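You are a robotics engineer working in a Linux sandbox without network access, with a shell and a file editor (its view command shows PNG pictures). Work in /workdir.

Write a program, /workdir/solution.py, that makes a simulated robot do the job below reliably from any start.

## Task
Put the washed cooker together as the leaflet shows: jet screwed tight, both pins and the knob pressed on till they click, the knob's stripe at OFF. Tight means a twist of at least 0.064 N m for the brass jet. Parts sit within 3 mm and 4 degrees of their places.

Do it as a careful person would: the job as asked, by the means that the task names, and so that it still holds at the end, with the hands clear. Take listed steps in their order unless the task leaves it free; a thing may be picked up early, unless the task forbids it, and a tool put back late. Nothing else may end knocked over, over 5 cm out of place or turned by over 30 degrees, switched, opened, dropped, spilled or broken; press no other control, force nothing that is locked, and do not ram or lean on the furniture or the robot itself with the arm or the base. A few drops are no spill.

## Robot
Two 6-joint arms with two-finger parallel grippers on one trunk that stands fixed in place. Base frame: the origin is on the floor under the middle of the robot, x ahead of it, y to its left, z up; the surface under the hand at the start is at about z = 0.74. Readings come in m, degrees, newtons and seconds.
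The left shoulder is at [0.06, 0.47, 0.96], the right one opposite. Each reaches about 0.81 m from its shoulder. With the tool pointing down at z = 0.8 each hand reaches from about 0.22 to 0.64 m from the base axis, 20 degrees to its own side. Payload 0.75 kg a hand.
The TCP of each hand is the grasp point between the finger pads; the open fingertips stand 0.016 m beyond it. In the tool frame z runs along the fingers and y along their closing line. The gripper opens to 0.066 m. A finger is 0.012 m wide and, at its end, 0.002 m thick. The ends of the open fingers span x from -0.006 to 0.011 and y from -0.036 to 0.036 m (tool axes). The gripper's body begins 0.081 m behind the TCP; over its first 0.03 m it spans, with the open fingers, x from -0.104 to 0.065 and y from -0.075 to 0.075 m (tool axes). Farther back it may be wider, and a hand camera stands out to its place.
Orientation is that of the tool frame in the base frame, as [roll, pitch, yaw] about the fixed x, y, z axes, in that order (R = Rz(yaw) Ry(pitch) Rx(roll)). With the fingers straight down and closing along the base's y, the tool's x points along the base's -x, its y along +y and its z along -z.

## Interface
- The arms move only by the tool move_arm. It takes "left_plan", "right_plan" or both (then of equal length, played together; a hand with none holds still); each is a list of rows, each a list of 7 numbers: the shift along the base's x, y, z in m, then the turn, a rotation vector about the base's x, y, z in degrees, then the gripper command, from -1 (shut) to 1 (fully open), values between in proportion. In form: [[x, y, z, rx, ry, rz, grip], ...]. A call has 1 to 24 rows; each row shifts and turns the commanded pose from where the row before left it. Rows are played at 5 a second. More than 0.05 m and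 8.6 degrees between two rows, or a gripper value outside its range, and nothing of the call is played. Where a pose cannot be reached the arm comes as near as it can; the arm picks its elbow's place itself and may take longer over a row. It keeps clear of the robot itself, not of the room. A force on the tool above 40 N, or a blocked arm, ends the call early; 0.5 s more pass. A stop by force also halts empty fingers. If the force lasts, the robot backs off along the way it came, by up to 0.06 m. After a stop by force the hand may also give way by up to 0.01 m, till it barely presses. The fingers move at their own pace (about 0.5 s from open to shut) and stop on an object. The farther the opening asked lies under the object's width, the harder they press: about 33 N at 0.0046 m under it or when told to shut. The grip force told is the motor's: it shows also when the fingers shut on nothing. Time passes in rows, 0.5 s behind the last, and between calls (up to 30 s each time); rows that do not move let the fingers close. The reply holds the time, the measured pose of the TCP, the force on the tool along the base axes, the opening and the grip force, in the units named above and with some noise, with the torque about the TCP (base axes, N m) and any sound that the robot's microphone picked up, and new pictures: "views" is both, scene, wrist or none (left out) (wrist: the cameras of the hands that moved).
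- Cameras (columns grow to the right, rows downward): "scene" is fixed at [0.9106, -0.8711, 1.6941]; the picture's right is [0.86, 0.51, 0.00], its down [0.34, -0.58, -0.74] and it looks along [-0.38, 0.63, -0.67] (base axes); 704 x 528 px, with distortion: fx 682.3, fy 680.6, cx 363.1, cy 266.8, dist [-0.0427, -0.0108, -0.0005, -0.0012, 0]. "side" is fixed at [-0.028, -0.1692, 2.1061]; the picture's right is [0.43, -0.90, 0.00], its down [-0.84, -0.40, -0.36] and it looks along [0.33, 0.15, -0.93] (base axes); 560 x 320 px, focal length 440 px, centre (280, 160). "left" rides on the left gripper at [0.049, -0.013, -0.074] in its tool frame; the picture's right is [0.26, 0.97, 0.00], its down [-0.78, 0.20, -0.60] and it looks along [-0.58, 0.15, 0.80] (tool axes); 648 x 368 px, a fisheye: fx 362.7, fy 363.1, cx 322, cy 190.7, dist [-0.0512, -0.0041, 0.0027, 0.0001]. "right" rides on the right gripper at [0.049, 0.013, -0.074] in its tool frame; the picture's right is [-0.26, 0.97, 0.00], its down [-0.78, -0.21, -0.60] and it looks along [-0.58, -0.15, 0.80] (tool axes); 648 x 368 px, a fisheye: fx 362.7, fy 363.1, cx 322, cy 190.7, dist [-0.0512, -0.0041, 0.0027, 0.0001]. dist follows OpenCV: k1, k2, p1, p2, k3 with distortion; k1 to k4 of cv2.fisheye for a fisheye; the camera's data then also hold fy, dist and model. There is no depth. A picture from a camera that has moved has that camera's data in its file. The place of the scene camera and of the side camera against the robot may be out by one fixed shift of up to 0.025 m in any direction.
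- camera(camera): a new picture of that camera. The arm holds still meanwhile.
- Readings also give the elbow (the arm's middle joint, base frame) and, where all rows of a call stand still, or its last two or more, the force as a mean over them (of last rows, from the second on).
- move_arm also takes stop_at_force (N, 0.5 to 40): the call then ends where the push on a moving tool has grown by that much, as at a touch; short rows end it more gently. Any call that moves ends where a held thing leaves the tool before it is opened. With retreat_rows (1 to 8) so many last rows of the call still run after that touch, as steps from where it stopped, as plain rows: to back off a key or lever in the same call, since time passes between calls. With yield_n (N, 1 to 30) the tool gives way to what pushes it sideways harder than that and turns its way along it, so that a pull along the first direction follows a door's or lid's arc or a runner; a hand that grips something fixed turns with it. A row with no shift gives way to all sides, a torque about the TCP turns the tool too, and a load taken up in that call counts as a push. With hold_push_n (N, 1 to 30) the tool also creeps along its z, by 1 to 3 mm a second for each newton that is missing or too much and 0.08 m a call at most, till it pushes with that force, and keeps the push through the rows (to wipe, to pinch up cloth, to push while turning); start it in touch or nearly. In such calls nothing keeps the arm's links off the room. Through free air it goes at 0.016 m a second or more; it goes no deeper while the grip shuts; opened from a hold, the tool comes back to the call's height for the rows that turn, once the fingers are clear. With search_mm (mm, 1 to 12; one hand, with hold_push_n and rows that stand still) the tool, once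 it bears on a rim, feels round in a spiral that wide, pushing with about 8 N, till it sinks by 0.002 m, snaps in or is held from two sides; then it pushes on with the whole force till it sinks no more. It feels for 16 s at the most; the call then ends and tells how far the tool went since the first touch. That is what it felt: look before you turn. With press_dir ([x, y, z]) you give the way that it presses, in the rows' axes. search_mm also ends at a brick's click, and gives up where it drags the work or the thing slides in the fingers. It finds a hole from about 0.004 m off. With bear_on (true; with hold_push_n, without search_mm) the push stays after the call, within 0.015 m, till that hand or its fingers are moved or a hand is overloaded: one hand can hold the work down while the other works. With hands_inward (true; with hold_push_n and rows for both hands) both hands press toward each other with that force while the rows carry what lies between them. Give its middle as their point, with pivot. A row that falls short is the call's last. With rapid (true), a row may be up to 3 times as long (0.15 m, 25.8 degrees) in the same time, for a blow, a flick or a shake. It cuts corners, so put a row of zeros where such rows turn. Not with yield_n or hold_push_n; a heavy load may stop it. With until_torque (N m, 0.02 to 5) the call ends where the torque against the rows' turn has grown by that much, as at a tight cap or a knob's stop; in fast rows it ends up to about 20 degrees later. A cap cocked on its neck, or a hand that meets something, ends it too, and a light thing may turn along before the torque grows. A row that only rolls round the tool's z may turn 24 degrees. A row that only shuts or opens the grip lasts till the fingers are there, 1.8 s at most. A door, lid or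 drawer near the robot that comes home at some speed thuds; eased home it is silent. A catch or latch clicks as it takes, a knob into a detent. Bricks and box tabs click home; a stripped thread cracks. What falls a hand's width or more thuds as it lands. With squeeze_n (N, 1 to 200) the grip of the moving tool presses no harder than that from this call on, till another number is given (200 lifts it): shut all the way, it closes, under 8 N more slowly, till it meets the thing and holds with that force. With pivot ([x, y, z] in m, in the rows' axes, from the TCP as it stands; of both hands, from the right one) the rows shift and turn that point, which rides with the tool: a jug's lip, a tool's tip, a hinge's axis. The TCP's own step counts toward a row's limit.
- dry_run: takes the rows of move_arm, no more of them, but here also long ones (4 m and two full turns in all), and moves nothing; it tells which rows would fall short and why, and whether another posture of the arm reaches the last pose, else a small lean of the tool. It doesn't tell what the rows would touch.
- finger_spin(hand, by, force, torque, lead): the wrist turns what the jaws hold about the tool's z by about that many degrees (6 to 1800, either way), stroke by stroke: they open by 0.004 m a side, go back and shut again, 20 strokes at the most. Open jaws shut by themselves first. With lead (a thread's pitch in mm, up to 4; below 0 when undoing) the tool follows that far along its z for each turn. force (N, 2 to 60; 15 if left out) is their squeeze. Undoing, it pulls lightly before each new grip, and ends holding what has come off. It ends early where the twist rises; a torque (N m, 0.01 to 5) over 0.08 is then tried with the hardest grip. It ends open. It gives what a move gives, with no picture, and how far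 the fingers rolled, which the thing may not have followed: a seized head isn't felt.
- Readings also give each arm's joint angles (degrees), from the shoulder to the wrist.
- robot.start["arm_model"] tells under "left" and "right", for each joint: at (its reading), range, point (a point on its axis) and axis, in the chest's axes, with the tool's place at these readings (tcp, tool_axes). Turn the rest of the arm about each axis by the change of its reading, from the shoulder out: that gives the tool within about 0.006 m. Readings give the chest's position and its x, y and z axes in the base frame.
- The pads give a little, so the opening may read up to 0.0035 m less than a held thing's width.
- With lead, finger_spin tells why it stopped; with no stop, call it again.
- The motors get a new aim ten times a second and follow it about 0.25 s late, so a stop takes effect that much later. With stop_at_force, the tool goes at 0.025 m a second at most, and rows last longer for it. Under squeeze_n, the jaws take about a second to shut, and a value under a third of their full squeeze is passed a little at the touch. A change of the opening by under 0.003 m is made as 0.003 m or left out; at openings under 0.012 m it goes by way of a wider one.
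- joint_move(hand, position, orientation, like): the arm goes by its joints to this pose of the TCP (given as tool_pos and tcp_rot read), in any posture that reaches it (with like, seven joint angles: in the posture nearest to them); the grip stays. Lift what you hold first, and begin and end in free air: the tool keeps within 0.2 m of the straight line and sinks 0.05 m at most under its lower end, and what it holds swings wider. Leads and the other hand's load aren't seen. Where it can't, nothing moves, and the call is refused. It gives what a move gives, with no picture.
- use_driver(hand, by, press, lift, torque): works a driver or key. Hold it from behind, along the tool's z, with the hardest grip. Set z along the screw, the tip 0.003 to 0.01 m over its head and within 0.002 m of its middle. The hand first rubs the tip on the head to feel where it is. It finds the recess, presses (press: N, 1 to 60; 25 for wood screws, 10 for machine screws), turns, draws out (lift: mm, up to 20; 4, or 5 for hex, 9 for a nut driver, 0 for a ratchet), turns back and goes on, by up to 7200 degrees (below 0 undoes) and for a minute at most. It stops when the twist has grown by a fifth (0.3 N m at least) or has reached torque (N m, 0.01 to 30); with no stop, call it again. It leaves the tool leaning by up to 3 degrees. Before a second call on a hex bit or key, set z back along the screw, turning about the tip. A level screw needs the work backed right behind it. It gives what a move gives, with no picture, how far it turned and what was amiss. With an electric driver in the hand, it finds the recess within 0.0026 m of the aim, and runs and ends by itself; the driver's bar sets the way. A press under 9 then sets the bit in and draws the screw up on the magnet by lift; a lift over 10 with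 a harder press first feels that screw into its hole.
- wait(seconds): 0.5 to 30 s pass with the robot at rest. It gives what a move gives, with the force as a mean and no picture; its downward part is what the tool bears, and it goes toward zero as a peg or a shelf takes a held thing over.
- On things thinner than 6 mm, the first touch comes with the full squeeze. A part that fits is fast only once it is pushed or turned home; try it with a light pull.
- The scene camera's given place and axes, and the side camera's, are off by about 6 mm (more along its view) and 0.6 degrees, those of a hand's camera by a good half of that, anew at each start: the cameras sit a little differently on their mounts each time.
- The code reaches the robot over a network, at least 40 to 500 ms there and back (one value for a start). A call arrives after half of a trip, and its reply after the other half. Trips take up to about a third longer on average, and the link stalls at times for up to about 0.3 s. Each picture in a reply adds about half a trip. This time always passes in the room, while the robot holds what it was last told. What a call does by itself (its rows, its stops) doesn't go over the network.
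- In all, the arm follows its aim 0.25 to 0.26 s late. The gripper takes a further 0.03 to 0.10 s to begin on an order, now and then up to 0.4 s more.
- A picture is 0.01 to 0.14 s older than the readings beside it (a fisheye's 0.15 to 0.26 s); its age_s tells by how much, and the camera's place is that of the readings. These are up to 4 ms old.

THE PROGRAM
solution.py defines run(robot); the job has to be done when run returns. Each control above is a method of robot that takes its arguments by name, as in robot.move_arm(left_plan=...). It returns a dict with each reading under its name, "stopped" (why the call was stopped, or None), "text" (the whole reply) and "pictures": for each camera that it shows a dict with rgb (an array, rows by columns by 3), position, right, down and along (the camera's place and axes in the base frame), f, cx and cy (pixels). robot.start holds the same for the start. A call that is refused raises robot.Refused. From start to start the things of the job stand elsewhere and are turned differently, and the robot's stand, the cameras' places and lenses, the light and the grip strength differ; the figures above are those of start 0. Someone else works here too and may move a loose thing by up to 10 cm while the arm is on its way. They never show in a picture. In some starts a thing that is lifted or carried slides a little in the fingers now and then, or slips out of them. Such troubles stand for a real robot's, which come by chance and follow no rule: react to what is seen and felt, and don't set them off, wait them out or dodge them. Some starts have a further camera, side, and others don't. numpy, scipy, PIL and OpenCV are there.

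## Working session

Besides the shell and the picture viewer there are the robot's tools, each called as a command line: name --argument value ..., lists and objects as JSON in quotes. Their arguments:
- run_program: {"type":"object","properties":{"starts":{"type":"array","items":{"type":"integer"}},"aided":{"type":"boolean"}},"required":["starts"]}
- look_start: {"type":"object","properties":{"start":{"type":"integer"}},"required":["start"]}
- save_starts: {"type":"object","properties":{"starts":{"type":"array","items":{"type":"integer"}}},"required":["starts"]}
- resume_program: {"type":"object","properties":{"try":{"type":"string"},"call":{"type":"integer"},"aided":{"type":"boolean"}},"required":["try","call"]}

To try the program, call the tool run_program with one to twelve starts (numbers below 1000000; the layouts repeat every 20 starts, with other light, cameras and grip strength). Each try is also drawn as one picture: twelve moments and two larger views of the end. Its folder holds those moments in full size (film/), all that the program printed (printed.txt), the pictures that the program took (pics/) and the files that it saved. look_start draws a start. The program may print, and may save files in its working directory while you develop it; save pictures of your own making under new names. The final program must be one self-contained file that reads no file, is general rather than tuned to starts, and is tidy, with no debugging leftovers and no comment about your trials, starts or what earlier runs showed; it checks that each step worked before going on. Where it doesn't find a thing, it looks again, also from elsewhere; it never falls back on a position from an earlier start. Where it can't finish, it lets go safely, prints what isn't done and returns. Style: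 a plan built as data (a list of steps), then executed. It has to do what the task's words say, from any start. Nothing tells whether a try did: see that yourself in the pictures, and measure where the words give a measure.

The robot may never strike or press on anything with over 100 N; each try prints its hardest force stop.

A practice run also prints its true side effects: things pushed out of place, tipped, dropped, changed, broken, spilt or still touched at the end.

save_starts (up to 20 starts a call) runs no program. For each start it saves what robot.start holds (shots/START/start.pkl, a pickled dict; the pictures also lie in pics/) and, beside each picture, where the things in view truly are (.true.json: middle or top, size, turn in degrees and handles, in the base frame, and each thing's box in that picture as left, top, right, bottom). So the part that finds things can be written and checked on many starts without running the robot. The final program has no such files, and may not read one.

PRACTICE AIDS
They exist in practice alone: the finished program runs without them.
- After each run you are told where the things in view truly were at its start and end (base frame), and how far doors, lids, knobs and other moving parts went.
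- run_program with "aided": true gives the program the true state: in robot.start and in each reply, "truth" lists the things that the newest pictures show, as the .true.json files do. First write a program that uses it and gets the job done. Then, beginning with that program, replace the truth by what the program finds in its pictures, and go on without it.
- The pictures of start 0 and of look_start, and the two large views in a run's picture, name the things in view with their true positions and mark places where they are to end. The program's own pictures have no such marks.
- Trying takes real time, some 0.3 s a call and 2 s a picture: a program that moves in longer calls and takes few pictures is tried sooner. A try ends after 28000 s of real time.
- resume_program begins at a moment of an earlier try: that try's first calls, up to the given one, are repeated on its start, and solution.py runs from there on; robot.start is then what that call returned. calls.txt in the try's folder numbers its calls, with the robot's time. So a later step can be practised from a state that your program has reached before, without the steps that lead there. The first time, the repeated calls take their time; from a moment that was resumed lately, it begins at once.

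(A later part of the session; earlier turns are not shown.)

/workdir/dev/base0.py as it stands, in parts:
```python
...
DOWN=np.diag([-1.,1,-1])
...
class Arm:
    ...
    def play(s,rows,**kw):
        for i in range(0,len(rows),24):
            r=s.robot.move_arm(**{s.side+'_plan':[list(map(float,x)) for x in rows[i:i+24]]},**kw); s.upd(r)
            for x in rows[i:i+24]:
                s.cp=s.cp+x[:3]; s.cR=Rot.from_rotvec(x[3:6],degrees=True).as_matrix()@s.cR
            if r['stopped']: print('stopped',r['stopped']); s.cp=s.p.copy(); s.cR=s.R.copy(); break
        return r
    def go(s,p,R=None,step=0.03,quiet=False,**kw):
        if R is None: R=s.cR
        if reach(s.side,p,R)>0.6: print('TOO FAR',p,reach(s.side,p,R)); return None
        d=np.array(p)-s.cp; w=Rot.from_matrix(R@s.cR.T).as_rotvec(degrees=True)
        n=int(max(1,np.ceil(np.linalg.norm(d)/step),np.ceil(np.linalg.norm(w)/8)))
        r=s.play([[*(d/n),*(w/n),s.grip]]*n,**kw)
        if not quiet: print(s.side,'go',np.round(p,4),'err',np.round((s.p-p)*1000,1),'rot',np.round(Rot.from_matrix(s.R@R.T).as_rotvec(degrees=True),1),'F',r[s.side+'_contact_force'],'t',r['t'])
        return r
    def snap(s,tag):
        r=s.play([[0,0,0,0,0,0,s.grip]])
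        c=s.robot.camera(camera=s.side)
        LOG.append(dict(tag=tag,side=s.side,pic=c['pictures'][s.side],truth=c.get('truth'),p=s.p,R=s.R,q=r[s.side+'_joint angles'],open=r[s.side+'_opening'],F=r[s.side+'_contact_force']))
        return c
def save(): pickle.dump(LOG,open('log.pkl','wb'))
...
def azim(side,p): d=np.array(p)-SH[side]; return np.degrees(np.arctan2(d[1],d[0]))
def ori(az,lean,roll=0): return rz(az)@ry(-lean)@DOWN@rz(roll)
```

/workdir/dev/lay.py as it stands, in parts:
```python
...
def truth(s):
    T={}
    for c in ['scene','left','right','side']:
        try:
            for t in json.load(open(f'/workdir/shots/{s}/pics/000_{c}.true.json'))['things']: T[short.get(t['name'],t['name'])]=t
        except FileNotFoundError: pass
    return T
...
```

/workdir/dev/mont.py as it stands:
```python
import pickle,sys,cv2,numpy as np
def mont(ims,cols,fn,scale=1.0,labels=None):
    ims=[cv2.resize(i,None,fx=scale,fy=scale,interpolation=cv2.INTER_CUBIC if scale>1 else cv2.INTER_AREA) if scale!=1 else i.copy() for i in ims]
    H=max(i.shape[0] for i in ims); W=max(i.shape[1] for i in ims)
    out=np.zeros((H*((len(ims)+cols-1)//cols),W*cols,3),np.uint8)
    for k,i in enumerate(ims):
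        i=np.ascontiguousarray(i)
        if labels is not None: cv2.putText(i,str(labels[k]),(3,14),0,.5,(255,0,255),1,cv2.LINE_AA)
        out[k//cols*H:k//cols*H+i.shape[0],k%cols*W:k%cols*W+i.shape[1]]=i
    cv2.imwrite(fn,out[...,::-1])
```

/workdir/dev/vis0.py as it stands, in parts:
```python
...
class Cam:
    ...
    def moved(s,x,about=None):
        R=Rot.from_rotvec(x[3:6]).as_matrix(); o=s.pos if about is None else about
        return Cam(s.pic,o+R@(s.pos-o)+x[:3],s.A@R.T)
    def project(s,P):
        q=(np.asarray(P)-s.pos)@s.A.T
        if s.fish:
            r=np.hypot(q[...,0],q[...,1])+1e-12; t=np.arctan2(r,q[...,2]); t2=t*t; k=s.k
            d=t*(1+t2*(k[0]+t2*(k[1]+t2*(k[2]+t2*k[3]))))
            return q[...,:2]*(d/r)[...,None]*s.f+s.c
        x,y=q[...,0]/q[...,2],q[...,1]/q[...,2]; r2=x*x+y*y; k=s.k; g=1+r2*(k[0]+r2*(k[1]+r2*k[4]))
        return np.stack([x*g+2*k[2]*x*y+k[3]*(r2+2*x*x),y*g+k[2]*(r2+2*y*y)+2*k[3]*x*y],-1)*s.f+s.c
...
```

View /workdir/tmp/a.png

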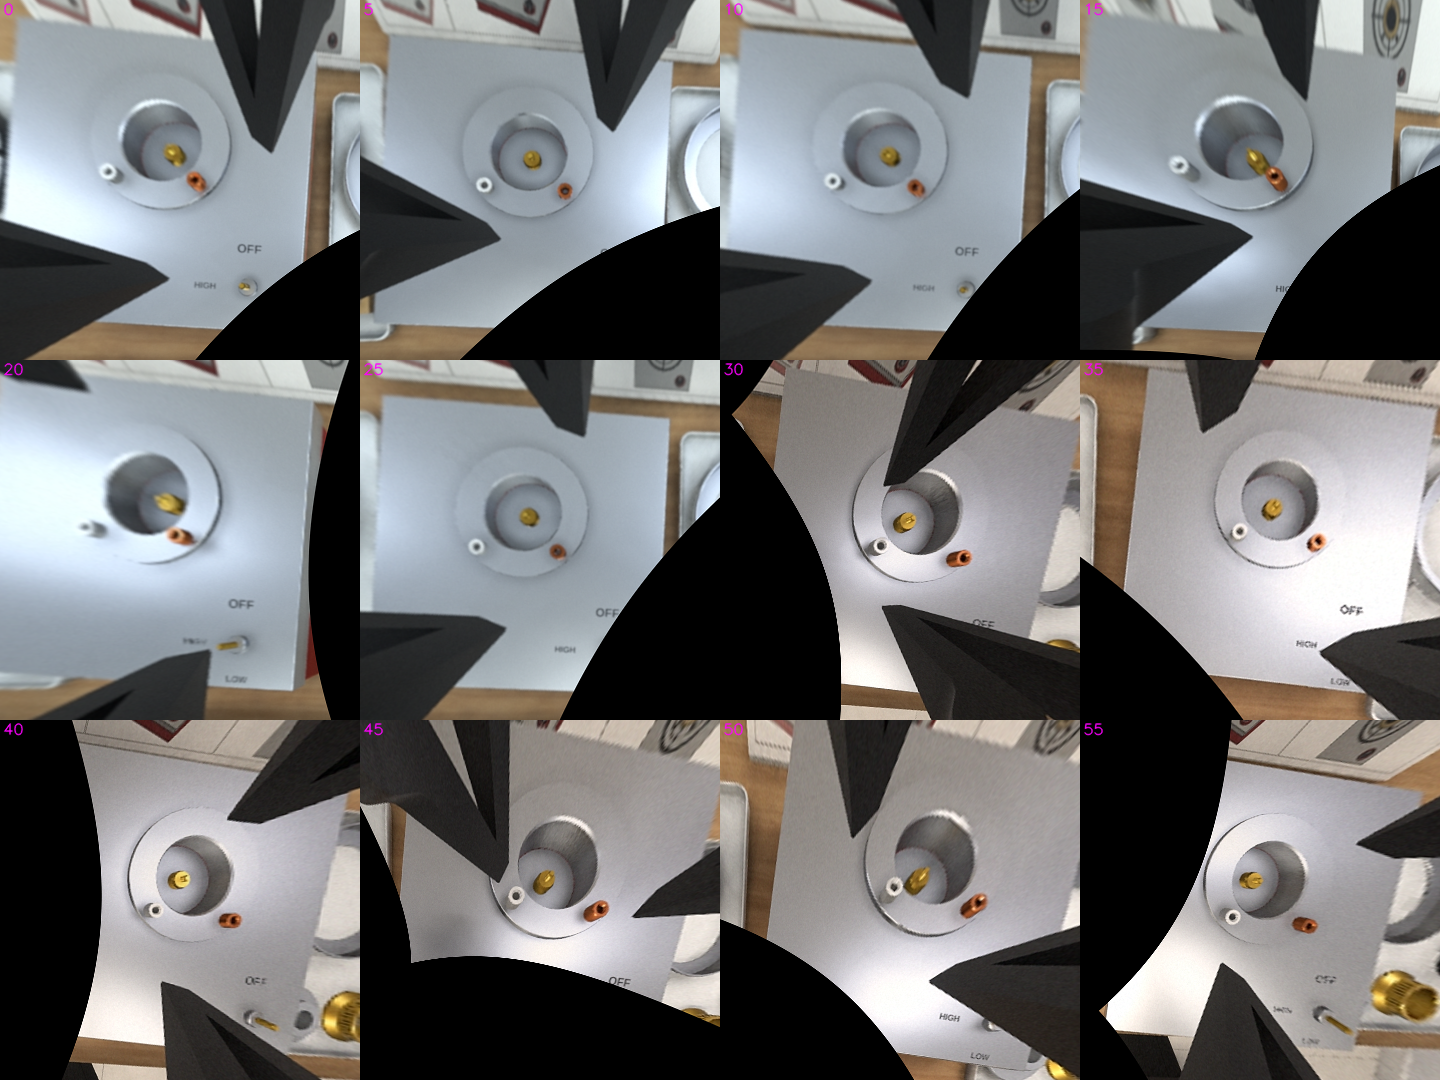

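```bash
cd /workdir; cat > dev/bodyfit.py <<'E'
from vis0 import *
from lay import truth
G0=dict(zt=0.805,xb=0.108,xf=-0.168,hw=0.138,rp=0.062,zp=0.003,rw=0.036,zw=0.003,rf=0.035,zf=-0.018,rb=0.009,zb=-0.010,
  sx=-0.037,sy=0.037,cx=-0.037,cy=-0.037,so=0.007,si=0.0035,zs=0.011,kx=-0.125,ky=-0.085,rk=0.008,zk=0.004,rs=0.003,zsp=0.024)
def circ(c,r,n):
    a=np.arange(n)*2*np.pi/n; u=np.stack([np.cos(a),np.sin(a),0*a],1)
    return np.array(c)+r*u, np.stack([-u[:,1],u[:,0],0*a],1)
def seg(a,b,n):
    a,b=np.array(a,float),np.array(b,float); t=(np.arange(n)+.5)/n
    return a+(b-a)*t[:,None], np.tile((b-a)/np.linalg.norm(b-a),(n,1))
def model(g):
    xb,xf,h=g['xb'],g['xf'],g['hw']
    F=dict(back=seg([xb,-h,0],[xb,h,0],40),front=seg([xf,-h,0],[xf,h,0],40),left=seg([xf,h,0],[xb,h,0],40),right=seg([xf,-h,0],[xb,-h,0],40),
      plate=circ([0,0,g['zp']],g['rp'],48),well=circ([0,0,g['zw']],g['rw'],48),floor=circ([0,0,g['zf']],g['rf'],48),boss=circ([0,0,g['zb']],g['rb'],24),
      wo=circ([g['sx'],g['sy'],g['zs']],g['so'],16),wi=circ([g['sx'],g['sy'],g['zs']],g['si'],12),co=circ([g['cx'],g['cy'],g['zs']],g['so'],16),ci=circ([g['cx'],g['cy'],g['zs']],g['si'],12),
      bush=circ([g['kx'],g['ky'],g['zk']],g['rk'],16),spin=circ([g['kx'],g['ky'],g['zsp']],g['rs'],10))
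    return np.vstack([f[0] for f in F.values()]),np.vstack([f[1] for f in F.values()]),np.concatenate([[k]*len(f[0]) for k,f in F.items()])
def toworld(g,t,P,vec=False):
    a=np.radians(t['yaw']+90); R=Rot.from_euler('z',a).as_matrix()
    if vec: return P@R.T
    return (P+[0.021,0,0])@R.T+[t['centre'][0],t['centre'][1],g['zt']]
def prep(pic):
    im=pic['rgb'].astype(np.float32); gr=im.mean(2)
    dark=(cv2.GaussianBlur(gr,(0,0),1)<75).astype(np.uint8); n,lab=cv2.connectedComponents(cv2.morphologyEx(dark,cv2.MORPH_OPEN,np.ones((5,5))))
    m=np.isin(lab,[k for k in np.unique(lab[-1]) if k]); m=cv2.dilate(m.astype(np.uint8),np.ones((9,9)))>0
    return cv2.GaussianBlur(im,(0,0),0.7),m
def search(cam,im,mask,P,T,rng):
    p=cam.project(P); t=cam.project(P+T*1e-4)-p; t/=np.linalg.norm(t,axis=1)[:,None]+1e-12; n=np.stack([t[:,1],-t[:,0]],1)
    s=np.arange(-rng-1,rng+1.01,0.5); Q=p[:,None,None]+n[:,None,None]*s[None,:,None,None]+t[:,None,None]*np.array([-1,0,1.])[None,None,:,None]
    Q=Q.astype(np.float32).reshape(len(P),-1,2)
    v=cv2.remap(im,Q[...,0],Q[...,1],cv2.INTER_LINEAR).reshape(len(P),len(s),3,3).mean(2)
    bad=cv2.remap(mask.astype(np.uint8),Q[...,0],Q[...,1],cv2.INTER_NEAREST,borderMode=cv2.BORDER_CONSTANT,borderValue=1).any(1)
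    d=np.linalg.norm(v[:,2:]-v[:,:-2],axis=2); ss=s[1:-1]
    pk=(d[:,1:-1]>=d[:,2:])&(d[:,1:-1]>=d[:,:-2]); sc=np.where(pk,np.minimum(d[:,1:-1],25)*np.exp(-.5*(ss[1:-1]/rng)**2*2),0); k=sc.argmax(1)+1; i=np.arange(len(P))
    a,b,c=d[i,k-1],d[i,k],d[i,k+1]; off=ss[k]+0.25*(a-c)/np.minimum(a-2*b+c,-1e-6)
    w=np.clip((b-3)/10,0,1)*(~bad)*(sc.max(1)>0)
    return p+n*off[:,None],n,w,off
def vis(cam,g,t,P,names):
    o=toworld(g,t,np.array([0,0,g['zw']])); d=cam.pos-P; X=P+d*((o[2]-P[:,2])/d[:,2])[:,None]
    return ~((P[:,2]<o[2]-0.003)&np.isin(names,['floor','boss'])&(np.linalg.norm(X-o,axis=1)>g['rw']-0.002))
def blobs(pic):
    h=cv2.cvtColor(cv2.GaussianBlur(pic['rgb'],(0,0),1),cv2.COLOR_RGB2HSV); out=[]
    for lo,hi in ((4,15),(19,30)):
        m=((h[...,0]>=lo)&(h[...,0]<=hi)&(h[...,1]>150)&(h[...,2]>60)).astype(np.uint8)
        n,lab,st,ce=cv2.connectedComponentsWithStats(cv2.morphologyEx(m,cv2.MORPH_CLOSE,np.ones((5,5)))); out.append([ce[k] for k in range(1,n) if st[k,4]>50])
    return out
def fit(cam0,im,mask,g,t,x,rngs,ab):
    P,T,names=model(g); P=toworld(g,t,P); T=toworld(g,t,T,True)
    for r in rngs:
        cam=cam0.moved(x,ab); q,n,w,off=search(cam,im,mask,P,T,r); w=w*vis(cam,g,t,P,names)
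        if r>6: w=w*~np.isin(names,['wi','ci','spin','floor'])
        f=lambda x:np.r_[((cam0.moved(x,ab).project(P)-q)*n).sum(1)*w,x[:3]/0.02,x[3:]/0.05]
        x=least_squares(f,x,loss='cauchy',f_scale=r/4,x_scale=[.001]*3+[.005]*3).x
    return x,(w*np.exp(-off**2/2)).sum(),(q,n,w)
def init(l,g,t):
    cam0=Cam(l['pic']); im,mask=prep(l['pic']); cu,br=blobs(l['pic']); ab=toworld(g,t,np.zeros(3))
    K=toworld(g,t,np.array([[g['cx'],g['cy'],g['zs']-.003],[0,0,g['zb']]])); pk=cam0.project(K)
    if not cu or not br: return None
    obs=np.array([min(c,key=lambda c:np.linalg.norm(c-p)) for c,p in zip((cu,br),pk)])
    best=None; rng=np.random.default_rng(0)
    for k in range(8):
        x0=np.r_[0,0,rng.normal(0,.008),rng.normal(0,.04,3)]*(k>0)
        x=least_squares(lambda x:np.r_[(cam0.moved(x,ab).project(K)-obs).ravel()/2,(x-x0)/[.03,.03,.005,.02,.02,.02]],x0,x_scale=[.001]*3+[.005]*3).x
        r=fit(cam0,im,mask,g,t,x,[16,12,8,6,4,3],ab)
        if best is None or r[1]>best[1]: best=r
    return best
def ba(views,g,iters,fixed=('zt','hw')):
    keys=[k for k in g if k not in fixed]
    for it in range(iters):
        H=np.eye(len(keys))*(1/0.003)**2; b=np.zeros(len(keys))
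        for v in views:
            t=v['t']; ab=toworld(g,t,np.zeros(3)); c0=Cam(v['pic'])
            v['x'],v['sc'],(q,n,w)=fit(c0,v['im'],v['mask'],g,t,v['x'],[4 if it<iters//2 else 2.5]*1,ab)
            f=lambda g,x:((c0.moved(x,ab).project(toworld(g,t,model(g)[0]))-q)*n).sum(1)
            r=f(g,v['x']); W=w/np.sqrt(1+(r/0.8)**2)
            Jg=np.stack([(f({**g,k:g[k]+1e-5},v['x'])-r)/1e-5 for k in keys],1)*W[:,None]; Jx=np.stack([(f(g,v['x']+e*1e-5)-r)/1e-5 for e in np.eye(6)],1)*W[:,None]
            Jg=Jg-Jx@np.linalg.lstsq(Jx,Jg,rcond=None)[0]; H+=Jg.T@Jg; b-=Jg.T@(r*W)
        d=np.linalg.solve(H,b); g={**g,**{k:g[k]+1.3*x for k,x in zip(keys,d)}}
    return g
def overlay(v,g,k=2):
    t=v['t']; cam=Cam(v['pic']).moved(v['x'],toworld(g,t,np.zeros(3))); im=cv2.resize(v['pic']['rgb'],None,fx=k,fy=k,interpolation=cv2.INTER_CUBIC)
    for p in cam.project(toworld(g,t,model(g)[0])): cv2.circle(im,tuple(int(a) for a in ((p+.5)*k-.5)*16),12,(255,0,0),-1,cv2.LINE_AA,4)
    return im
if __name__=='__main__':
    views=[]
    for run,s in (('006_start9',9),('005_start2',2)):
        for l in pickle.load(open(f'/workdir/runs/{run}/log.pkl','rb')):
            if l['tag'] not in('body','burner','spindle'): continue
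            t=truth(s)['body']; r=init(l,G0,t)
            if r is None: continue
            im,mask=prep(l['pic']); views.append({**l,'x':r[0],'sc':r[1],'t':t,'im':im,'mask':mask,'s':s})
    print([int(v['sc']) for v in views]); g=ba(views,G0,10)
    for v in views:
        r=init(v,g,v['t'])
        if r[1]>v['sc']*1.05: v['x']=r[0]
    g=ba(views,g,12); print({k:round(x*1000,1) for k,x in g.items()}); print([int(v['sc']) for v in views])
    pickle.dump((views,g),open('/workdir/tmp/ba.pkl','wb'))
    mont([overlay(views[i],g)[:600,300:1000] for i in (0,15,31,42,-8,-3)],3,'/workdir/tmp/a.png',0.85)
E
cd dev; time python3 bodyfit.py
```

```text
[205, 165, 169, 186, 189, 150, 158, 207, 182, 199, 151, 14, 123, 203, 166, 177, 168, 141, 196, 211, 189, 181, 160, 64, 197, 181, 191, 169, 151, 185, 184, 200, 196, 218, 177, 172, 180, 197, 188, 166, 194, 191, 148, 203, 202, 176, 179, 180, 168, 186, 196, 183, 189, 192, 166, 193, 194, 19, 121, 125, 129, 160, 112, 80]
{'zt': 805.0, 'xb': np.float64(104.4), 'xf': np.float64(-171.7), 'hw': 138.0, 'rp': np.float64(62.0), 'zp': np.float64(3.8), 'rw': np.float64(36.4), 'zw': np.float64(2.8), 'rf': np.float64(35.2), 'zf': np.float64(-17.2), 'rb': np.float64(9.3), 'zb': np.float64(-11.3), 'sx': np.float64(-37.0), 'sy': np.float64(37.0), 'cx': np.float64(-37.1), 'cy': np.float64(-37.1), 'so': np.float64(6.9), 'si': np.float64(3.0), 'zs': np.float64(12.0), 'kx': np.float64(-127.3), 'ky': np.float64(-86.8), 'rk': np.float64(6.2), 'zk': np.float64(5.0), 'rs': np.float64(3.4), 'zsp': np.float64(27.7)}
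[250, 196, 213, 239, 217, 188, 176, 231, 207, 254, 191, 18, 174, 238, 204, 205, 226, 182, 238, 244, 217, 238, 209, 65, 201, 239, 237, 200, 208, 240, 249, 251, 234, 257, 236, 188, 213, 241, 222, 206, 254, 239, 190, 242, 249, 218, 216, 229, 200, 220, 238, 228, 225, 234, 211, 236, 242, 15, 161, 161, 170, 188, 142, 77]
real	1m5.574s
user	1m24.649s
sys	0m0.807s
```

View /workdir/tmp/a.png

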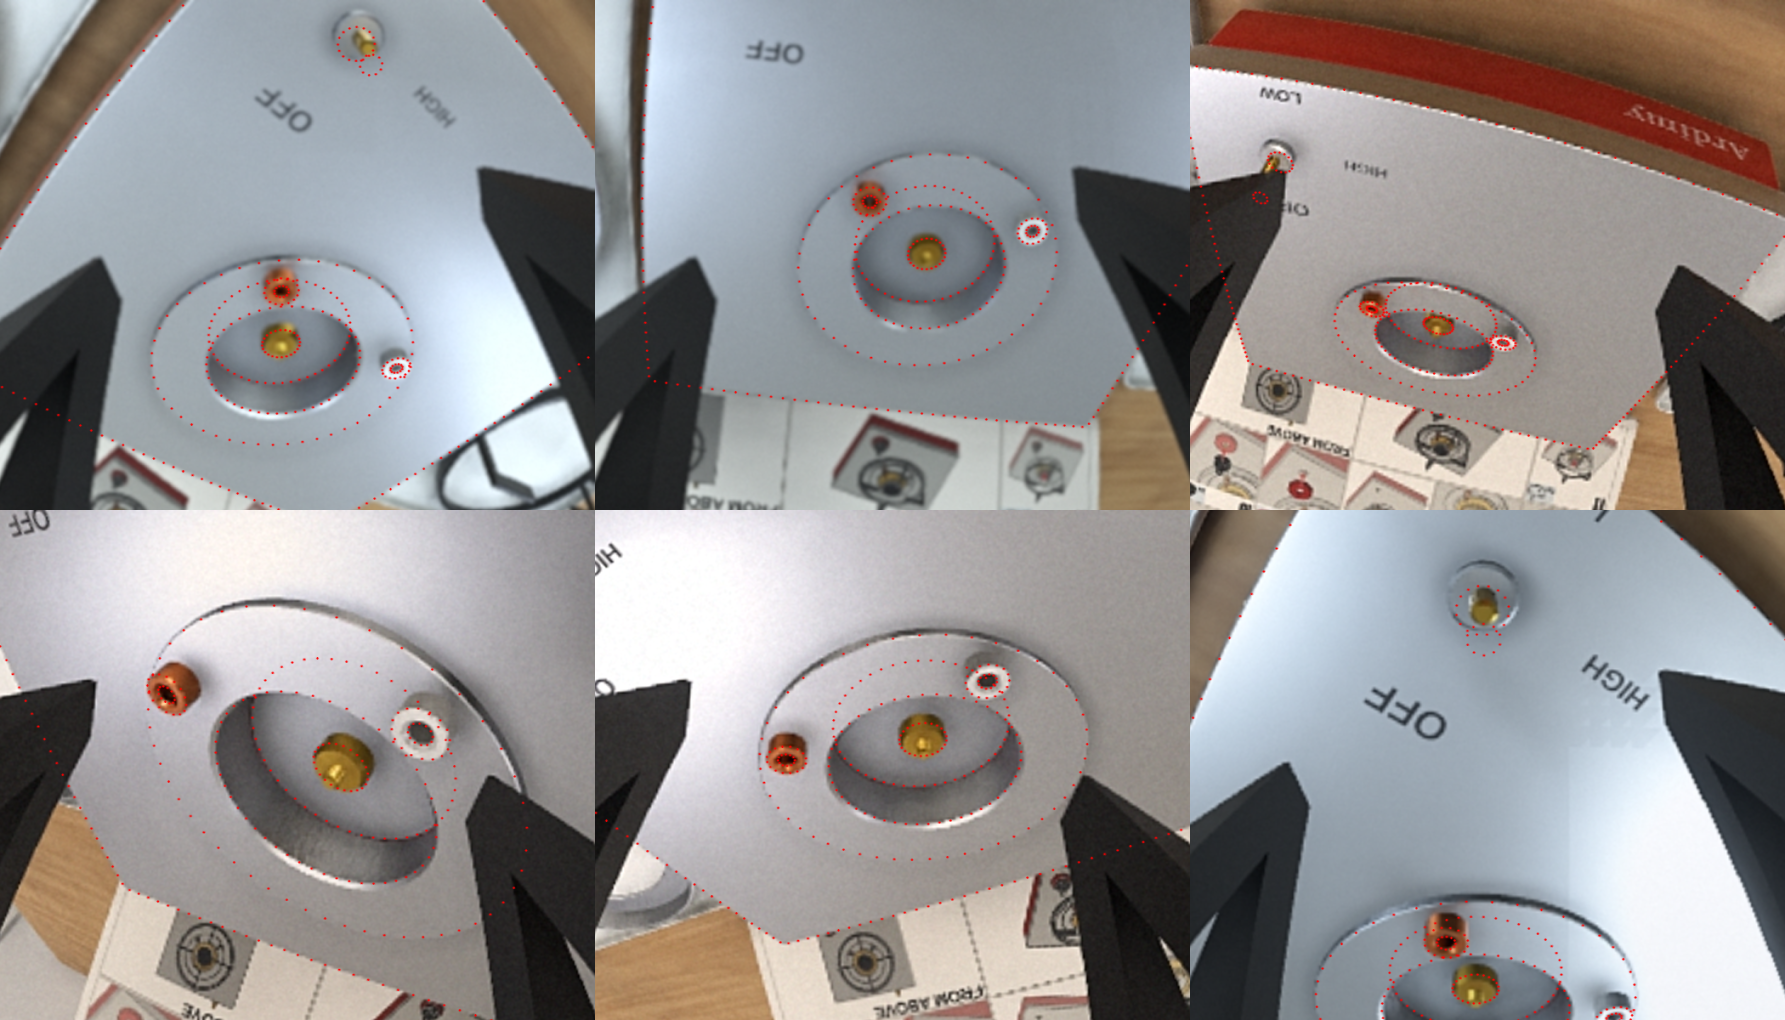

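```bash
cd /workdir/dev; sed -i 's/P+\[0.021,0,0\]/P+[0.0247,0,0]/' bodyfit.py; cat > b2.py <<'E'
from bodyfit import *
views,g=pickle.load(open('../tmp/ba.pkl','rb'))
views=[v for v in views if v['sc']>120]
g.update(kx=-.131,ky=-.086,zsp=0.021,zk=0.004,rk=0.008,rs=0.003,zt=0.808)
for v in views:
    r=init(v,g,v['t']); v['x']=r[0]
g=ba(views,g,14); print({k:float(round(x*1000,1)) for k,x in g.items()}); print([int(v['sc']) for v in views])
pickle.dump((views,g),open('../tmp/ba2.pkl','wb'))
for v in views[::3]:
    c0=Cam(v['pic']); c=c0.moved(v['x'],toworld(g,v['t'],np.zeros(3))); M=c.A.T@c0.A
    tcp=c.pos+M@(v['p']-c0.pos)
    print(v['side'][0],v['s'],np.round(v['q']),'dTCP',np.round((tcp-v['p'])*1000,1),'rot',np.round(Rot.from_matrix(M).as_rotvec(degrees=True),1))
E
python3 b2.py
```

```text
{'zt': 808.0, 'xb': 104.3, 'xf': -171.7, 'hw': 138.0, 'rp': 62.0, 'zp': 3.8, 'rw': 36.4, 'zw': 2.8, 'rf': 35.2, 'zf': -17.2, 'rb': 9.3, 'zb': -11.3, 'sx': -37.0, 'sy': 37.0, 'cx': -37.1, 'cy': -37.1, 'so': 6.9, 'si': 3.0, 'zs': 12.0, 'kx': -130.0, 'ky': -88.3, 'rk': 8.8, 'zk': 2.2, 'rs': 3.0, 'zsp': 18.6}
[260, 196, 225, 245, 217, 188, 176, 241, 216, 260, 191, 175, 246, 204, 205, 239, 182, 238, 249, 227, 248, 209, 211, 250, 237, 212, 208, 251, 262, 255, 235, 257, 244, 188, 224, 247, 228, 206, 254, 247, 189, 242, 249, 215, 216, 233, 200, 220, 246, 236, 236, 234, 211, 248, 252, 161, 162, 170, 200, 153]
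r 9 [ 47.  14.   0.  95.   8.  62. -11.] dTCP [ 0.5 -6.1 -1.7] rot [-2.7  0.   1.9]
r 9 [ 43.  32.   0.  53.   1.  98. -54.] dTCP [ 2.  -5.6  0.9] rot [-2.7  0.1  1.1]
r 9 [53. 43.  0. 50. -1. 86. 59.] dTCP [ 1.3 -3.6 -0.4] rot [-2.7  0.1  1.2]
r 9 [ 48.  17.   0.  77.   3.  82. -16.] dTCP [ 1.8 -6.4 -1. ] rot [-2.6  0.   1.4]
r 9 [ 41.  -8.   0. 121.   9.  38. -57.] dTCP [ 0.9 -5.  -5.3] rot [-2.5  0.2  1.9]
r 9 [ 63.  -6.   0. 113. -10.  51.  38.] dTCP [ 3.3 -6.2 -2.8] rot [-2.8 -0.8  1.4]
r 9 [ 30.  -4.   0. 118.  26.  44. -85.] dTCP [-0.4 -3.7 -4.8] rot [-2.1  0.6  2.4]
r 9 [55. 32.  0. 77. -3. 65. 30.] dTCP [ 1.1 -5.4 -0.5] rot [-2.8 -0.   1.5]
r 9 [ 48.  23.   0.  64.   2.  91. -14.] dTCP [ 1.6 -5.3 -0.3] rot [-2.7  0.1  1. ]
l 9 [ 65.  13.   0. 101.  -5.  40.  52.] dTCP [ 3.8  4.4 -4.1] rot [-1.4  4.8  5.7]
l 9 [ 50.  20.   0.  92.   2.  49. -45.] dTCP [ 2.5  3.8 -3.5] rot [-1.6  3.7  6. ]
l 9 [ 52.  51.   0.  41.   0.  85. -35.] dTCP [ 2.   4.2 -2.2] rot [-1.   3.3  5.1]
l 9 [ 48.  30.   0.  74.   7.  61. -60.] dTCP [ 2.4  3.3 -1.9] rot [-1.5  3.7  5.5]
l 9 [53. 24.  0. 82.  9. 56. 16.] dTCP [ 1.4  2.8 -1.9] rot [-1.3  4.5  5.3]
l 9 [ 61.  18.   0.  89. -13.  56.  -0.] dTCP [ 2.4  5.9 -5.1] rot [-1.6  3.6  5.9]
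l 9 [ 61.  22.   0.  94. -14.  42.  14.] dTCP [ 4.5  6.5 -5. ] rot [-1.6  4.   6. ]
l 9 [62. 33.  0. 60. -3. 80. 33.] dTCP [ 0.8  5.1 -2.3] rot [-1.1  3.9  5. ]
l 9 [ 53.  34.   0.  52.   0.  88. -25.] dTCP [ 1.   5.2 -2.5] rot [-1.3  3.3  4.6]
l 9 [ 63.  33.   0.  72. -16.  61.  19.] dTCP [ 3.5  6.6 -5.1] rot [-1.7  3.7  5.7]
r 2 [ 54.  34.   0.  80. -18.  53.  55.] dTCP [-2.2  0.7  1.1] rot [ 0.3 -0.1 -1.7]
```

```bash
cd /workdir/dev; cat > kin0.py <<'E'
import numpy as np,pickle
from scipy.spatial.transform import Rotation as Rot
J=[0,1,3,4,5,6]
def fk(am,q,chest=np.array([0,0,.96])):
    R=np.eye(3); t=np.zeros(3); ax=[]; pt=[]
    for j in J:
        a=np.array(am['axis'][j]); a=a/np.linalg.norm(a); p=np.array(am['point'][j])
        ax.append(R@a); pt.append(R@p+t+chest)
        r=Rot.from_rotvec(a*np.radians(q[j]-am['at'][j])).as_matrix()
        t=t+R@(p-r@p); R=R@r
    u,_,v=np.linalg.svd(np.array(am['tool_axes']).T)
    return R@am['tcp']+t+chest,R@u@v,np.array(ax),np.array(pt)
E
cat > b3.py <<'E'
from bodyfit import *
from kin0 import *
np.set_printoptions(suppress=True,linewidth=200,precision=2)
views,g=pickle.load(open('../tmp/ba2.pkl','rb'))
am=pickle.load(open('../shots/9/start.pkl','rb'))['arm_model']
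for side in ('right','left'):
    V=[v for v in views if v['side']==side and v['s']==9]
    E=[];Js={k:[] for k in ('off','base','eye','comp','tcpw','comp5')}; fe=[]
    for v in V:
        c0=Cam(v['pic']); c=c0.moved(v['x'],toworld(g,v['t'],np.zeros(3))); M=c.A.T@c0.A; p=v['p']
        E.append(np.r_[(c.pos+M@(p-c0.pos)-p)*1000,Rot.from_matrix(M).as_rotvec()*200])
        pf,Rf,ax,pt=fk(am[side],v['q']); fe.append(np.r_[(pf-p)*1000,Rot.from_matrix(Rf@v['R'].T).as_rotvec(degrees=True)])
        tw=lambda a,o:np.r_[np.cross(a,p-o)*1000,a*200]*np.pi/180
        Jo=np.array([tw(a,o) for a,o in zip(ax,pt)]).T; Js['off'].append(Jo)
        Js['base'].append(np.c_[np.r_[np.eye(3),np.zeros((3,3))],np.array([tw(a,pt[0]) for a in np.eye(3)]).T])
        Js['tcpw'].append(np.array([tw(a,p) for a in np.eye(3)]).T)
        Js['eye'].append(np.c_[np.r_[v['R'],np.zeros((3,3))],np.array([tw(a,p) for a in v['R'].T]).T])
        ms=[(0.8,(pt[1]+pt[2])/2,2),(0.9,pt[3],3),(0.9,(pt[4]+p)/2,6)]
        tau=np.array([sum(np.cross(c_-pt[j],[0,0,-9.8*m])@ax[j] for m,c_,n in ms if j<n) for j in range(6)])
        Js['comp'].append((Jo*tau)[:,[1,2,4]])
    E=np.array(E); print(side,'fk err',np.mean(fe,0),np.std(fe,0)); print(' mean',E.mean(0)/[1,1,1,3.49,3.49,3.49],'sd',E.std(0)/[1,1,1,3.49,3.49,3.49])
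    for ks in (['off'],['off','eye'],['off','eye','base'],['off','eye','comp'],['off','eye','base','comp']):
        A=np.concatenate([np.vstack(Js[k]) for k in ks],1); x=np.linalg.solve(A.T@A+np.eye(A.shape[1])*0.02,A.T@E.ravel())
        r=(E.ravel()-A@x).reshape(-1,6); print(ks,'res',r.std(0)/[1,1,1,3.49,3.49,3.49]); print('     ',x)
E
python3 b3.py
```

```text
right fk err [ 0.02 -0.06 -0.09 -0.02  0.02 -0.01] [0.21 0.23 0.31 0.05 0.04 0.05]
 mean [ 1.76 -5.22 -1.21 -2.64 -0.14  1.44] sd [1.2  0.92 1.77 0.19 0.48 0.4 ]
['off'] res [0.96 1.47 1.23 0.18 0.15 0.13]
      [ 0.04  0.51 -0.68 -1.58  2.07 -1.12]
['off', 'eye'] res [0.56 1.19 1.36 0.18 0.13 0.1 ]
      [ 0.06  0.67 -0.62 -1.61  1.72 -1.11  0.46 -0.34 -1.87  0.02  0.33  0.02]
['off', 'eye', 'base'] res [0.47 0.38 0.51 0.14 0.1  0.09]
      [ 0.37  0.08  0.2  -1.58  1.71  0.    1.75  0.62 -2.08  0.07  0.17 -0.45  8.37 -0.17 -0.51 -0.01 -0.08  0.37]
['off', 'eye', 'comp'] res [0.6  1.16 0.63 0.25 0.1  0.1 ]
      [ 0.07  1.52 -0.5  -1.6   1.73 -1.32  0.46 -0.43 -2.66  0.02  0.26  0.23 -0.09 -0.05 -0.05]
['off', 'eye', 'base', 'comp'] res [0.45 0.4  0.49 0.13 0.1  0.09]
      [ 0.37  0.14  0.86 -1.59  1.75 -0.02  1.67  0.63 -2.26  0.08  0.17 -0.41  8.38 -0.12 -0.87  0.03 -0.09  0.37 -0.   -0.15 -0.19]
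left fk err [ 0.15  0.06 -0.06  0.01  0.01  0.02] [0.25 0.22 0.26 0.05 0.04 0.04]
 mean [ 2.43  4.55 -3.23 -1.38  3.87  5.44] sd [1.43 1.34 1.48 0.22 0.44 0.42]
['off'] res [0.69 0.99 0.7  0.18 0.24 0.12]
      [-1.48  0.38 -0.27  3.26  0.98  3.35]
['off', 'eye'] res [0.48 0.42 0.61 0.08 0.15 0.08]
      [-1.38 -0.14 -0.17  3.15  1.04  1.62  0.97  0.71  4.35  0.11  0.43 -1.86]
['off', 'eye', 'base'] res [0.47 0.23 0.39 0.07 0.13 0.08]
      [-0.62 -0.34 -0.04  2.93  1.19  1.89  1.16  0.53  2.66 -0.06  0.45 -1.72  1.48 -0.89 -3.32 -0.26  0.25  0.62]
['off', 'eye', 'comp'] res [0.45 0.43 0.57 0.08 0.15 0.08]
      [-1.38 -0.22  0.99  3.15  1.    1.51  1.04  0.68  4.69  0.12  0.43 -1.97  0.01 -0.27  0.49]
['off', 'eye', 'base', 'comp'] res [0.46 0.23 0.37 0.07 0.13 0.08]
      [-0.62 -0.45  0.82  2.95  1.2   1.87  1.17  0.54  2.73 -0.05  0.45 -1.73  1.47 -0.96 -3.51 -0.27  0.23  0.62  0.01 -0.19  0.06]
```

```bash
cd /workdir
cat dev/base0.py dev/kin0.py > solution.py; cat >> solution.py <<'E'
def ik(am,p,R,q):
    q=np.array(q,float)
    for _ in range(20):
        pf,Rf,ax,pt=fk(am,q); e=np.r_[p-pf,Rot.from_matrix(R@Rf.T).as_rotvec()]
        Jm=np.r_[np.cross(ax,pf-pt).T,ax.T]; q[J]+=np.degrees(np.linalg.solve(Jm,e))
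    return q
def run(robot):
    R=Arm(robot,'right'); am=robot.start['arm_model']['right']; f=open('id.txt','w')
    np.set_printoptions(suppress=True,linewidth=200,precision=2,floatmode='fixed',sign=' ')
    def rep(tag):
        q=R.r['right_joint angles']; qc=ik(am,R.cp,R.cR,q); qm=ik(am,R.p,R.R,q)
        print(f'{tag:10s}',R.r['t'],'cmd',(R.cp-p0)*1000,'at',(R.p-p0)*1000,'dq',(qm-qc)[J],'F',R.r['right_contact_force'],'T',R.r['right_torque'],file=f)
    p0=np.array([0.45,-0.05,0.89]); Rt=ori(azim('right',p0),15)
    R.go(p0+[0,0,0.05],Rt,quiet=True); rep('arrive')
    R.go(p0,quiet=True); rep('down')
    for i in range(2): R.play([[0]*6+[1]]*5); rep('still')
    for ax in (0,2):
        for sg in (1,-1,-1,1):
            for i in range(3):
                d=np.zeros(3); d[ax]=sg*0.001; R.go(R.cp+d,quiet=True); rep(f'{"xyz"[ax]}{sg}')
    for d in ([0,0,0.02],[0,0,-0.02],[0.015,0,0],[-0.015,0,0]):
        R.go(R.cp+d,step=0.001,quiet=True); rep('slow')
    for d in ([0,0,0.02],[0,0,-0.02],[0.015,0,0],[-0.015,0,0]):
        R.go(R.cp+d,step=0.01,quiet=True); rep('fast')
    for i in range(10):
        R.go(R.cp+(p0-R.p)*0.8,quiet=True); rep('servo')
    R.go([0.38,-0.10,0.86],ori(50,0),quiet=True)
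    for g in (1,0.5,0,-0.5,-0.8,-1):
        R.grip=g; R.play([[0]*6+[g]]*4); R.snap('finger')
    R.grip=1; R.go([0.3,-0.38,1.0],DOWN,quiet=True)
    L=Arm(robot,'left'); L.go([0.37,0.02,0.95],ori(-50,0),quiet=True); L.go([0.37,0.02,0.86],quiet=True)
    for g in (1,0.5,0,-0.5,-0.8,-1):
        L.grip=g; L.play([[0]*6+[g]]*4); L.snap('finger')
    save()
E
```

```text
(no output)
```

run_program --starts '[9]'

```text
start 9: the program ran to its end; ended at 101 s after 86 calls; force stops 0; side effects: none; picture: runs/007_start9/film.png
truly, at the start (base frame, m): spare cooker body middle [0.431, -0.029, 0.785], turned -92.0 degrees; mixing tube middle [0.487, -0.427, 0.761], turned 0.0 degrees; burner head middle [0.302, -0.244, 0.755], turned -90.0 degrees; brass burner crown middle [0.302, -0.346, 0.754], turned -90.0 degrees; burner cap middle [0.355, -0.431, 0.751], turned -90.0 degrees; drip ring middle [0.472, -0.294, 0.753], turned -90.0 degrees; spare pan support middle [0.467, 0.284, 0.774], turned -88.0 degrees; knob collar middle [0.292, 0.364, 0.748], turned -88.0 degrees; brass jet middle [0.44, -0.433, 0.754], turned 90.0 degrees; spare cooker knob middle [0.295, 0.29, 0.756], turned -88.0 degrees; spark pin middle [0.3, 0.181, 0.765], turned 92.0 degrees; flame sensor middle [0.298, 0.221, 0.765], turned 92.0 degrees; pin block middle [0.299, 0.201, 0.75], turned -88.0 degrees; pan support tray middle [0.413, 0.281, 0.747], turned -88.0 degrees; burner tray middle [0.41, -0.33, 0.747], turned -90.0 degrees; cooker leaflet middle [0.718, -0.049, 0.873], turned -92.0 degrees
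truly, at the end (base frame, m): spare cooker body middle [0.431, -0.029, 0.785], turned -92.0 degrees; mixing tube middle [0.487, -0.427, 0.761], turned 0.0 degrees; burner head middle [0.302, -0.244, 0.755], turned -90.0 degrees; brass burner crown middle [0.302, -0.346, 0.754], turned -90.0 degrees; burner cap middle [0.355, -0.431, 0.751], turned -90.0 degrees; drip ring middle [0.472, -0.294, 0.753], turned -90.0 degrees; spare pan support middle [0.467, 0.284, 0.774], turned -88.0 degrees; knob collar middle [0.292, 0.364, 0.748], turned -88.0 degrees; brass jet middle [0.44, -0.433, 0.754], turned 90.0 degrees; spare cooker knob middle [0.295, 0.29, 0.756], turned -88.0 degrees; spark pin middle [0.3, 0.181, 0.765], turned 92.0 degrees; flame sensor middle [0.298, 0.221, 0.765], turned 92.0 degrees; pin block middle [0.299, 0.201, 0.75], turned -88.0 degrees; pan support tray middle [0.413, 0.281, 0.747], turned -88.0 degrees; burner tray middle [0.41, -0.33, 0.747], turned -90.0 degrees; cooker leaflet middle [0.718, -0.049, 0.873], turned -92.0 degrees
```

```bash
cd /workdir; cat runs/007*/id.txt | cut -c1-190
```

```text
arrive     2.0 cmd [-0.00 -0.00 50.00] at [-3.70 -2.60 48.90] dq [-0.22 -0.25  0.48  0.96  0.77 -0.35] F [-7.0, -7.1, -2.2] T [-0.1, 0.03, -0.05]
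down       3.1 cmd [ 0.00  0.00  0.00] at [-2.80 -0.30  4.10] dq [-0.18 -0.77  0.59  1.20  0.09 -0.75] F [0.3, 0.7, 2.0] T [-0.1, 0.04, -0.06]
still      4.8 cmd [ 0.00  0.00  0.00] at [-2.50 -0.20  3.30] dq [-0.20 -0.66  0.55  1.20  0.01 -0.77] F [-0.4, 0.8, 3.7] T [-0.1, 0.05, -0.07]
still      6.5 cmd [ 0.00  0.00  0.00] at [-2.70 -0.80  2.60] dq [-0.22 -0.74  0.84  1.22 -0.19 -0.81] F [0.8, 1.3, 2.5] T [-0.09, 0.06, -0.03]
x1         7.4 cmd [ 1.00  0.00  0.00] at [-2.80 -0.90  2.10] dq [-0.14 -0.83  1.08  1.19 -0.24 -0.71] F [-1.3, -1.2, 2.5] T [-0.11, -0.01, -0.05]
x1         8.3 cmd [ 2.00  0.00  0.00] at [-2.90 -1.10  0.30] dq [-0.07 -0.78  1.32  1.17 -0.33 -0.63] F [-5.0, -5.7, 1.2] T [0.01, -0.08, -0.05]
x1         9.2 cmd [ 3.00  0.00  0.00] at [-3.20 -1.50 -1.40] dq [-0.01 -0.80  1.66  1.18 -0.44 -0.67] F [-6.5, -5.6, -0.7] T [0.04, -0.03, -0.07]
x-1        10.1 cmd [ 2.00  0.00  0.00] at [-2.90 -1.60 -1.70] dq [-0.12 -0.54  1.22  1.21 -0.17 -0.79] F [-3.1, -3.2, 1.1] T [-0.09, 0.09, -0.05]
x-1        11.0 cmd [ 1.00  0.00  0.00] at [-2.80 -1.60 -1.80] dq [-0.20 -0.37  0.94  1.23 -0.06 -0.89] F [-3.5, -1.9, 0.9] T [-0.07, 0.01, -0.02]
x-1        11.9 cmd [ 0.00  0.00  0.00] at [-2.40 -1.10 -1.60] dq [-0.28 -0.23  0.68  1.26 -0.14 -0.98] F [1.5, 1.1, 1.3] T [-0.09, 0.07, 0.01]
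x-1        12.8 cmd [-1.00  0.00  0.00] at [-3.00 -1.50 -3.10] dq [-0.34 -0.07  0.68  1.28 -0.20 -1.05] F [3.5, 3.5, 0.4] T [-0.05, 0.05, 0.05]
x-1        13.7 cmd [-2.00  0.00  0.00] at [-3.10 -1.50 -3.30] dq [-0.42  0.14  0.32  1.30  0.05 -1.13] F [2.5, 3.6, 1.7] T [-0.09, 0.03, 0.03]
x-1        14.6 cmd [-3.00  0.00  0.00] at [-3.80 -2.70 -6.00] dq [-0.53  0.23  0.68  1.34 -0.30 -1.27] F [3.9, 3.9, 1.4] T [-0.09, 0.06, 0.07]
x1         15.5 cmd [-2.00  0.00  0.00] at [-4.10 -2.90 -6.40] dq [-0.44  0.10  0.98  1.31 -0.36 -1.17] F [4.2, 4.5, 0.8] T [-0.03, 0.05, 0.04]
x1         16.4 cmd [-1.00  0.00  0.00] at [-4.50 -3.40 -6.50] dq [-0.36 -0.05  1.22  1.28 -0.26 -1.08] F [-2.3, -2.3, -1.3] T [0.04, -0.07, 0.02]
x1         17.3 cmd [ 0.00  0.00  0.00] at [-4.60 -3.50 -6.50] dq [-0.28 -0.23  1.55  1.26 -0.41 -0.99] F [-4.4, -4.7, -1.0] T [0.03, -0.05, -0.01]
z1         18.3 cmd [ 0.00  0.00  1.00] at [-4.80 -3.70 -6.40] dq [-0.32 -0.17  1.60  1.38 -0.42 -1.08] F [-4.2, -3.8, -1.4] T [0.07, -0.1, -0.01]
z1         19.2 cmd [ 0.00  0.00  2.00] at [-4.30 -3.30 -5.40] dq [-0.33 -0.10  1.50  1.38 -0.48 -1.09] F [-2.3, -3.0, -1.6] T [-0.01, -0.06, -0.03]
z1         20.1 cmd [ 0.00  0.00  3.00] at [-4.60 -3.50 -5.30] dq [-0.32 -0.06  1.58  1.38 -0.51 -1.08] F [-4.3, -4.6, -1.9] T [0.05, -0.04, -0.02]
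z-1        21.0 cmd [ 0.00  0.00  2.00] at [-4.20 -3.20 -4.40] dq [-0.33 -0.13  1.36  1.38 -0.31 -1.09] F [-5.2, -4.8, -2.4] T [0.0, 0.01, -0.03]
z-1        21.9 cmd [ 0.00  0.00  1.00] at [-4.00 -3.10 -4.30] dq [-0.34 -0.15  1.17  1.38 -0.11 -1.09] F [-3.7, -2.9, 0.0] T [-0.04, 0.03, -0.03]
z-1        22.8 cmd [ 0.00  0.00  0.00] at [-3.70 -2.80 -4.20] dq [-0.34 -0.19  1.04  1.39 -0.04 -1.10] F [-1.8, -2.7, 1.0] T [-0.08, 0.02, -0.01]
z-1        23.7 cmd [ 0.00  0.00 -1.00] at [-3.60 -2.60 -4.00] dq [-0.33 -0.28  0.99  1.39  0.01 -1.09] F [-4.1, -3.5, 0.6] T [-0.11, 0.08, 0.01]
z-1        24.6 cmd [ 0.00  0.00 -2.00] at [-3.30 -2.30 -3.90] dq [-0.34 -0.33  0.86  1.39  0.08 -1.10] F [-4.3, -4.9, 0.7] T [-0.08, 0.07, 0.02]
z-1        25.5 cmd [ 0.00  0.00 -3.00] at [-2.70 -1.70 -3.70] dq [-0.34 -0.35  0.70  1.39  0.06 -1.11] F [-0.8, -1.0, 1.2] T [-0.09, 0.08, -0.04]
z1         26.4 cmd [ 0.00  0.00 -2.00] at [-2.70 -1.70 -3.80] dq [-0.34 -0.28  0.80  1.39 -0.10 -1.11] F [-1.3, -1.2, 0.1] T [0.04, -0.02, 0.01]
z1         27.3 cmd [ 0.00  0.00 -1.00] at [-2.90 -1.90 -3.90] dq [-0.34 -0.21  0.87  1.39 -0.15 -1.10] F [-1.5, -1.2, -1.0] T [0.01, -0.05, -0.03]
z1         28.2 cmd [ 0.00  0.00  0.00] at [-3.00 -2.10 -4.00] dq [-0.35 -0.13  0.92  1.39 -0.18 -1.11] F [-1.2, -0.6, 0.5] T [0.04, -0.06, -0.07]
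slow       33.1 cmd [  0.00   0.00  20.00] at [-4.10 -3.30  5.60] dq [-0.34  0.86  1.00  1.34 -0.04 -1.02] F [-1.5, -1.2, -4.3] T [0.06, -0.08, 0.01]
slow       38.0 cmd [ 0.00  0.00  0.00] at [-2.00 -1.40 -1.20] dq [-0.37 -0.24  0.62  1.40 -0.06 -1.14] F [2.5, 1.4, 2.3] T [-0.11, 0.09, 0.0]
slow       41.9 cmd [ 15.00   0.00   0.00] at [ 8.90 -2.00 -2.30] dq [-0.06 -0.80  1.81  1.17 -0.49 -0.69] F [-7.5, -7.2, 0.7] T [0.03, -0.11, -0.03]
slow       45.8 cmd [ 0.00  0.00  0.00] at [  0.00  -4.90 -12.80] dq [-0.77  0.97  0.56  1.45 -0.11 -1.36] F [7.8, 7.9, -1.0] T [-0.02, 0.1, 0.05]
fast       47.1 cmd [  0.00   0.00  20.00] at [-2.00 -5.90  1.60] dq [-0.69  1.19  1.14  1.38 -0.21 -1.18] F [0.0, 0.0, -4.4] T [0.07, -0.01, 0.05]
fast       48.4 cmd [ 0.00  0.00  0.00] at [ 0.60 -2.90 -2.60] dq [-0.67  0.13  0.20  1.42  0.19 -1.24] F [3.4, 4.1, 1.4] T [-0.09, 0.07, -0.02]
fast       49.5 cmd [ 15.00   0.00   0.00] at [10.70 -2.70 -2.60] dq [-0.24 -0.61  1.54  1.19 -0.39 -0.78] F [-6.7, -7.9, 0.4] T [0.04, -0.05, -0.05]
fast       50.5 cmd [ 0.00  0.00  0.00] at [  0.20  -5.00 -12.80] dq [-0.81  0.98  0.53  1.48 -0.09 -1.50] F [7.5, 8.6, -0.7] T [-0.01, 0.13, 0.08]
servo      51.5 cmd [-0.16  4.00 10.24] at [-1.40 -4.20 -6.80] dq [-0.92  0.84  1.51  1.46 -0.34 -1.46] F [1.0, -0.2, -3.5] T [0.09, 0.02, 0.05]
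servo      52.4 cmd [  0.96   7.36  15.68] at [ 0.10  0.50  3.80] dq [-0.84  0.33  1.50  1.43 -0.42 -1.35] F [-1.6, -3.0, -2.8] T [0.1, 0.01, 0.03]
servo      53.2 cmd [  0.88   6.96  12.64] at [ 0.40  1.00  4.20] dq [-0.81  0.23  1.04  1.43 -0.06 -1.31] F [-0.1, -0.3, -0.2] T [-0.03, 0.09, 0.08]
servo      54.1 cmd [ 0.56  6.16  9.28] at [ 1.40  2.30  4.40] dq [-0.76  0.25  0.40  1.42  0.07 -1.27] F [3.9, 2.4, 0.8] T [-0.04, 0.07, 0.05]
servo      55.0 cmd [-0.56  4.32  5.76] at [ 0.00  1.10 -2.20] dq [-0.69  0.64  0.27  1.41  0.00 -1.23] F [6.2, 6.4, 0.3] T [-0.05, 0.1, 0.03]
servo      56.0 cmd [-0.56  3.44  7.52] at [-0.20  0.90 -2.40] dq [-0.63  0.90  0.17  1.39 -0.06 -1.15] F [6.7, 6.4, -0.4] T [0.08, -0.02, 0.04]
servo      56.8 cmd [-0.40  2.72  9.44] at [-1.40 -0.40 -2.80] dq [-0.56  0.86  0.66  1.37 -0.31 -1.08] F [7.8, 7.9, -1.8] T [0.07, -0.03, 0.0]
servo      57.7 cmd [  0.72   3.04  11.68] at [-2.80 -1.70 -3.00] dq [-0.48  0.77  1.21  1.34 -0.17 -0.97] F [-1.5, -0.2, -2.1] T [0.07, -0.07, 0.01]
servo      58.6 cmd [  2.96   4.40  14.08] at [-0.60  0.20  4.20] dq [-0.43  0.20  1.37  1.32 -0.25 -0.90] F [-3.8, -4.0, -1.5] T [0.06, -0.02, -0.05]
servo      59.6 cmd [  3.44   4.24  10.72] at [ 0.00  1.20  5.10] dq [-0.36 -0.02  0.98  1.30  0.05 -0.82] F [-2.4, -3.0, -1.2] T [-0.1, 0.05, 0.0]
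```

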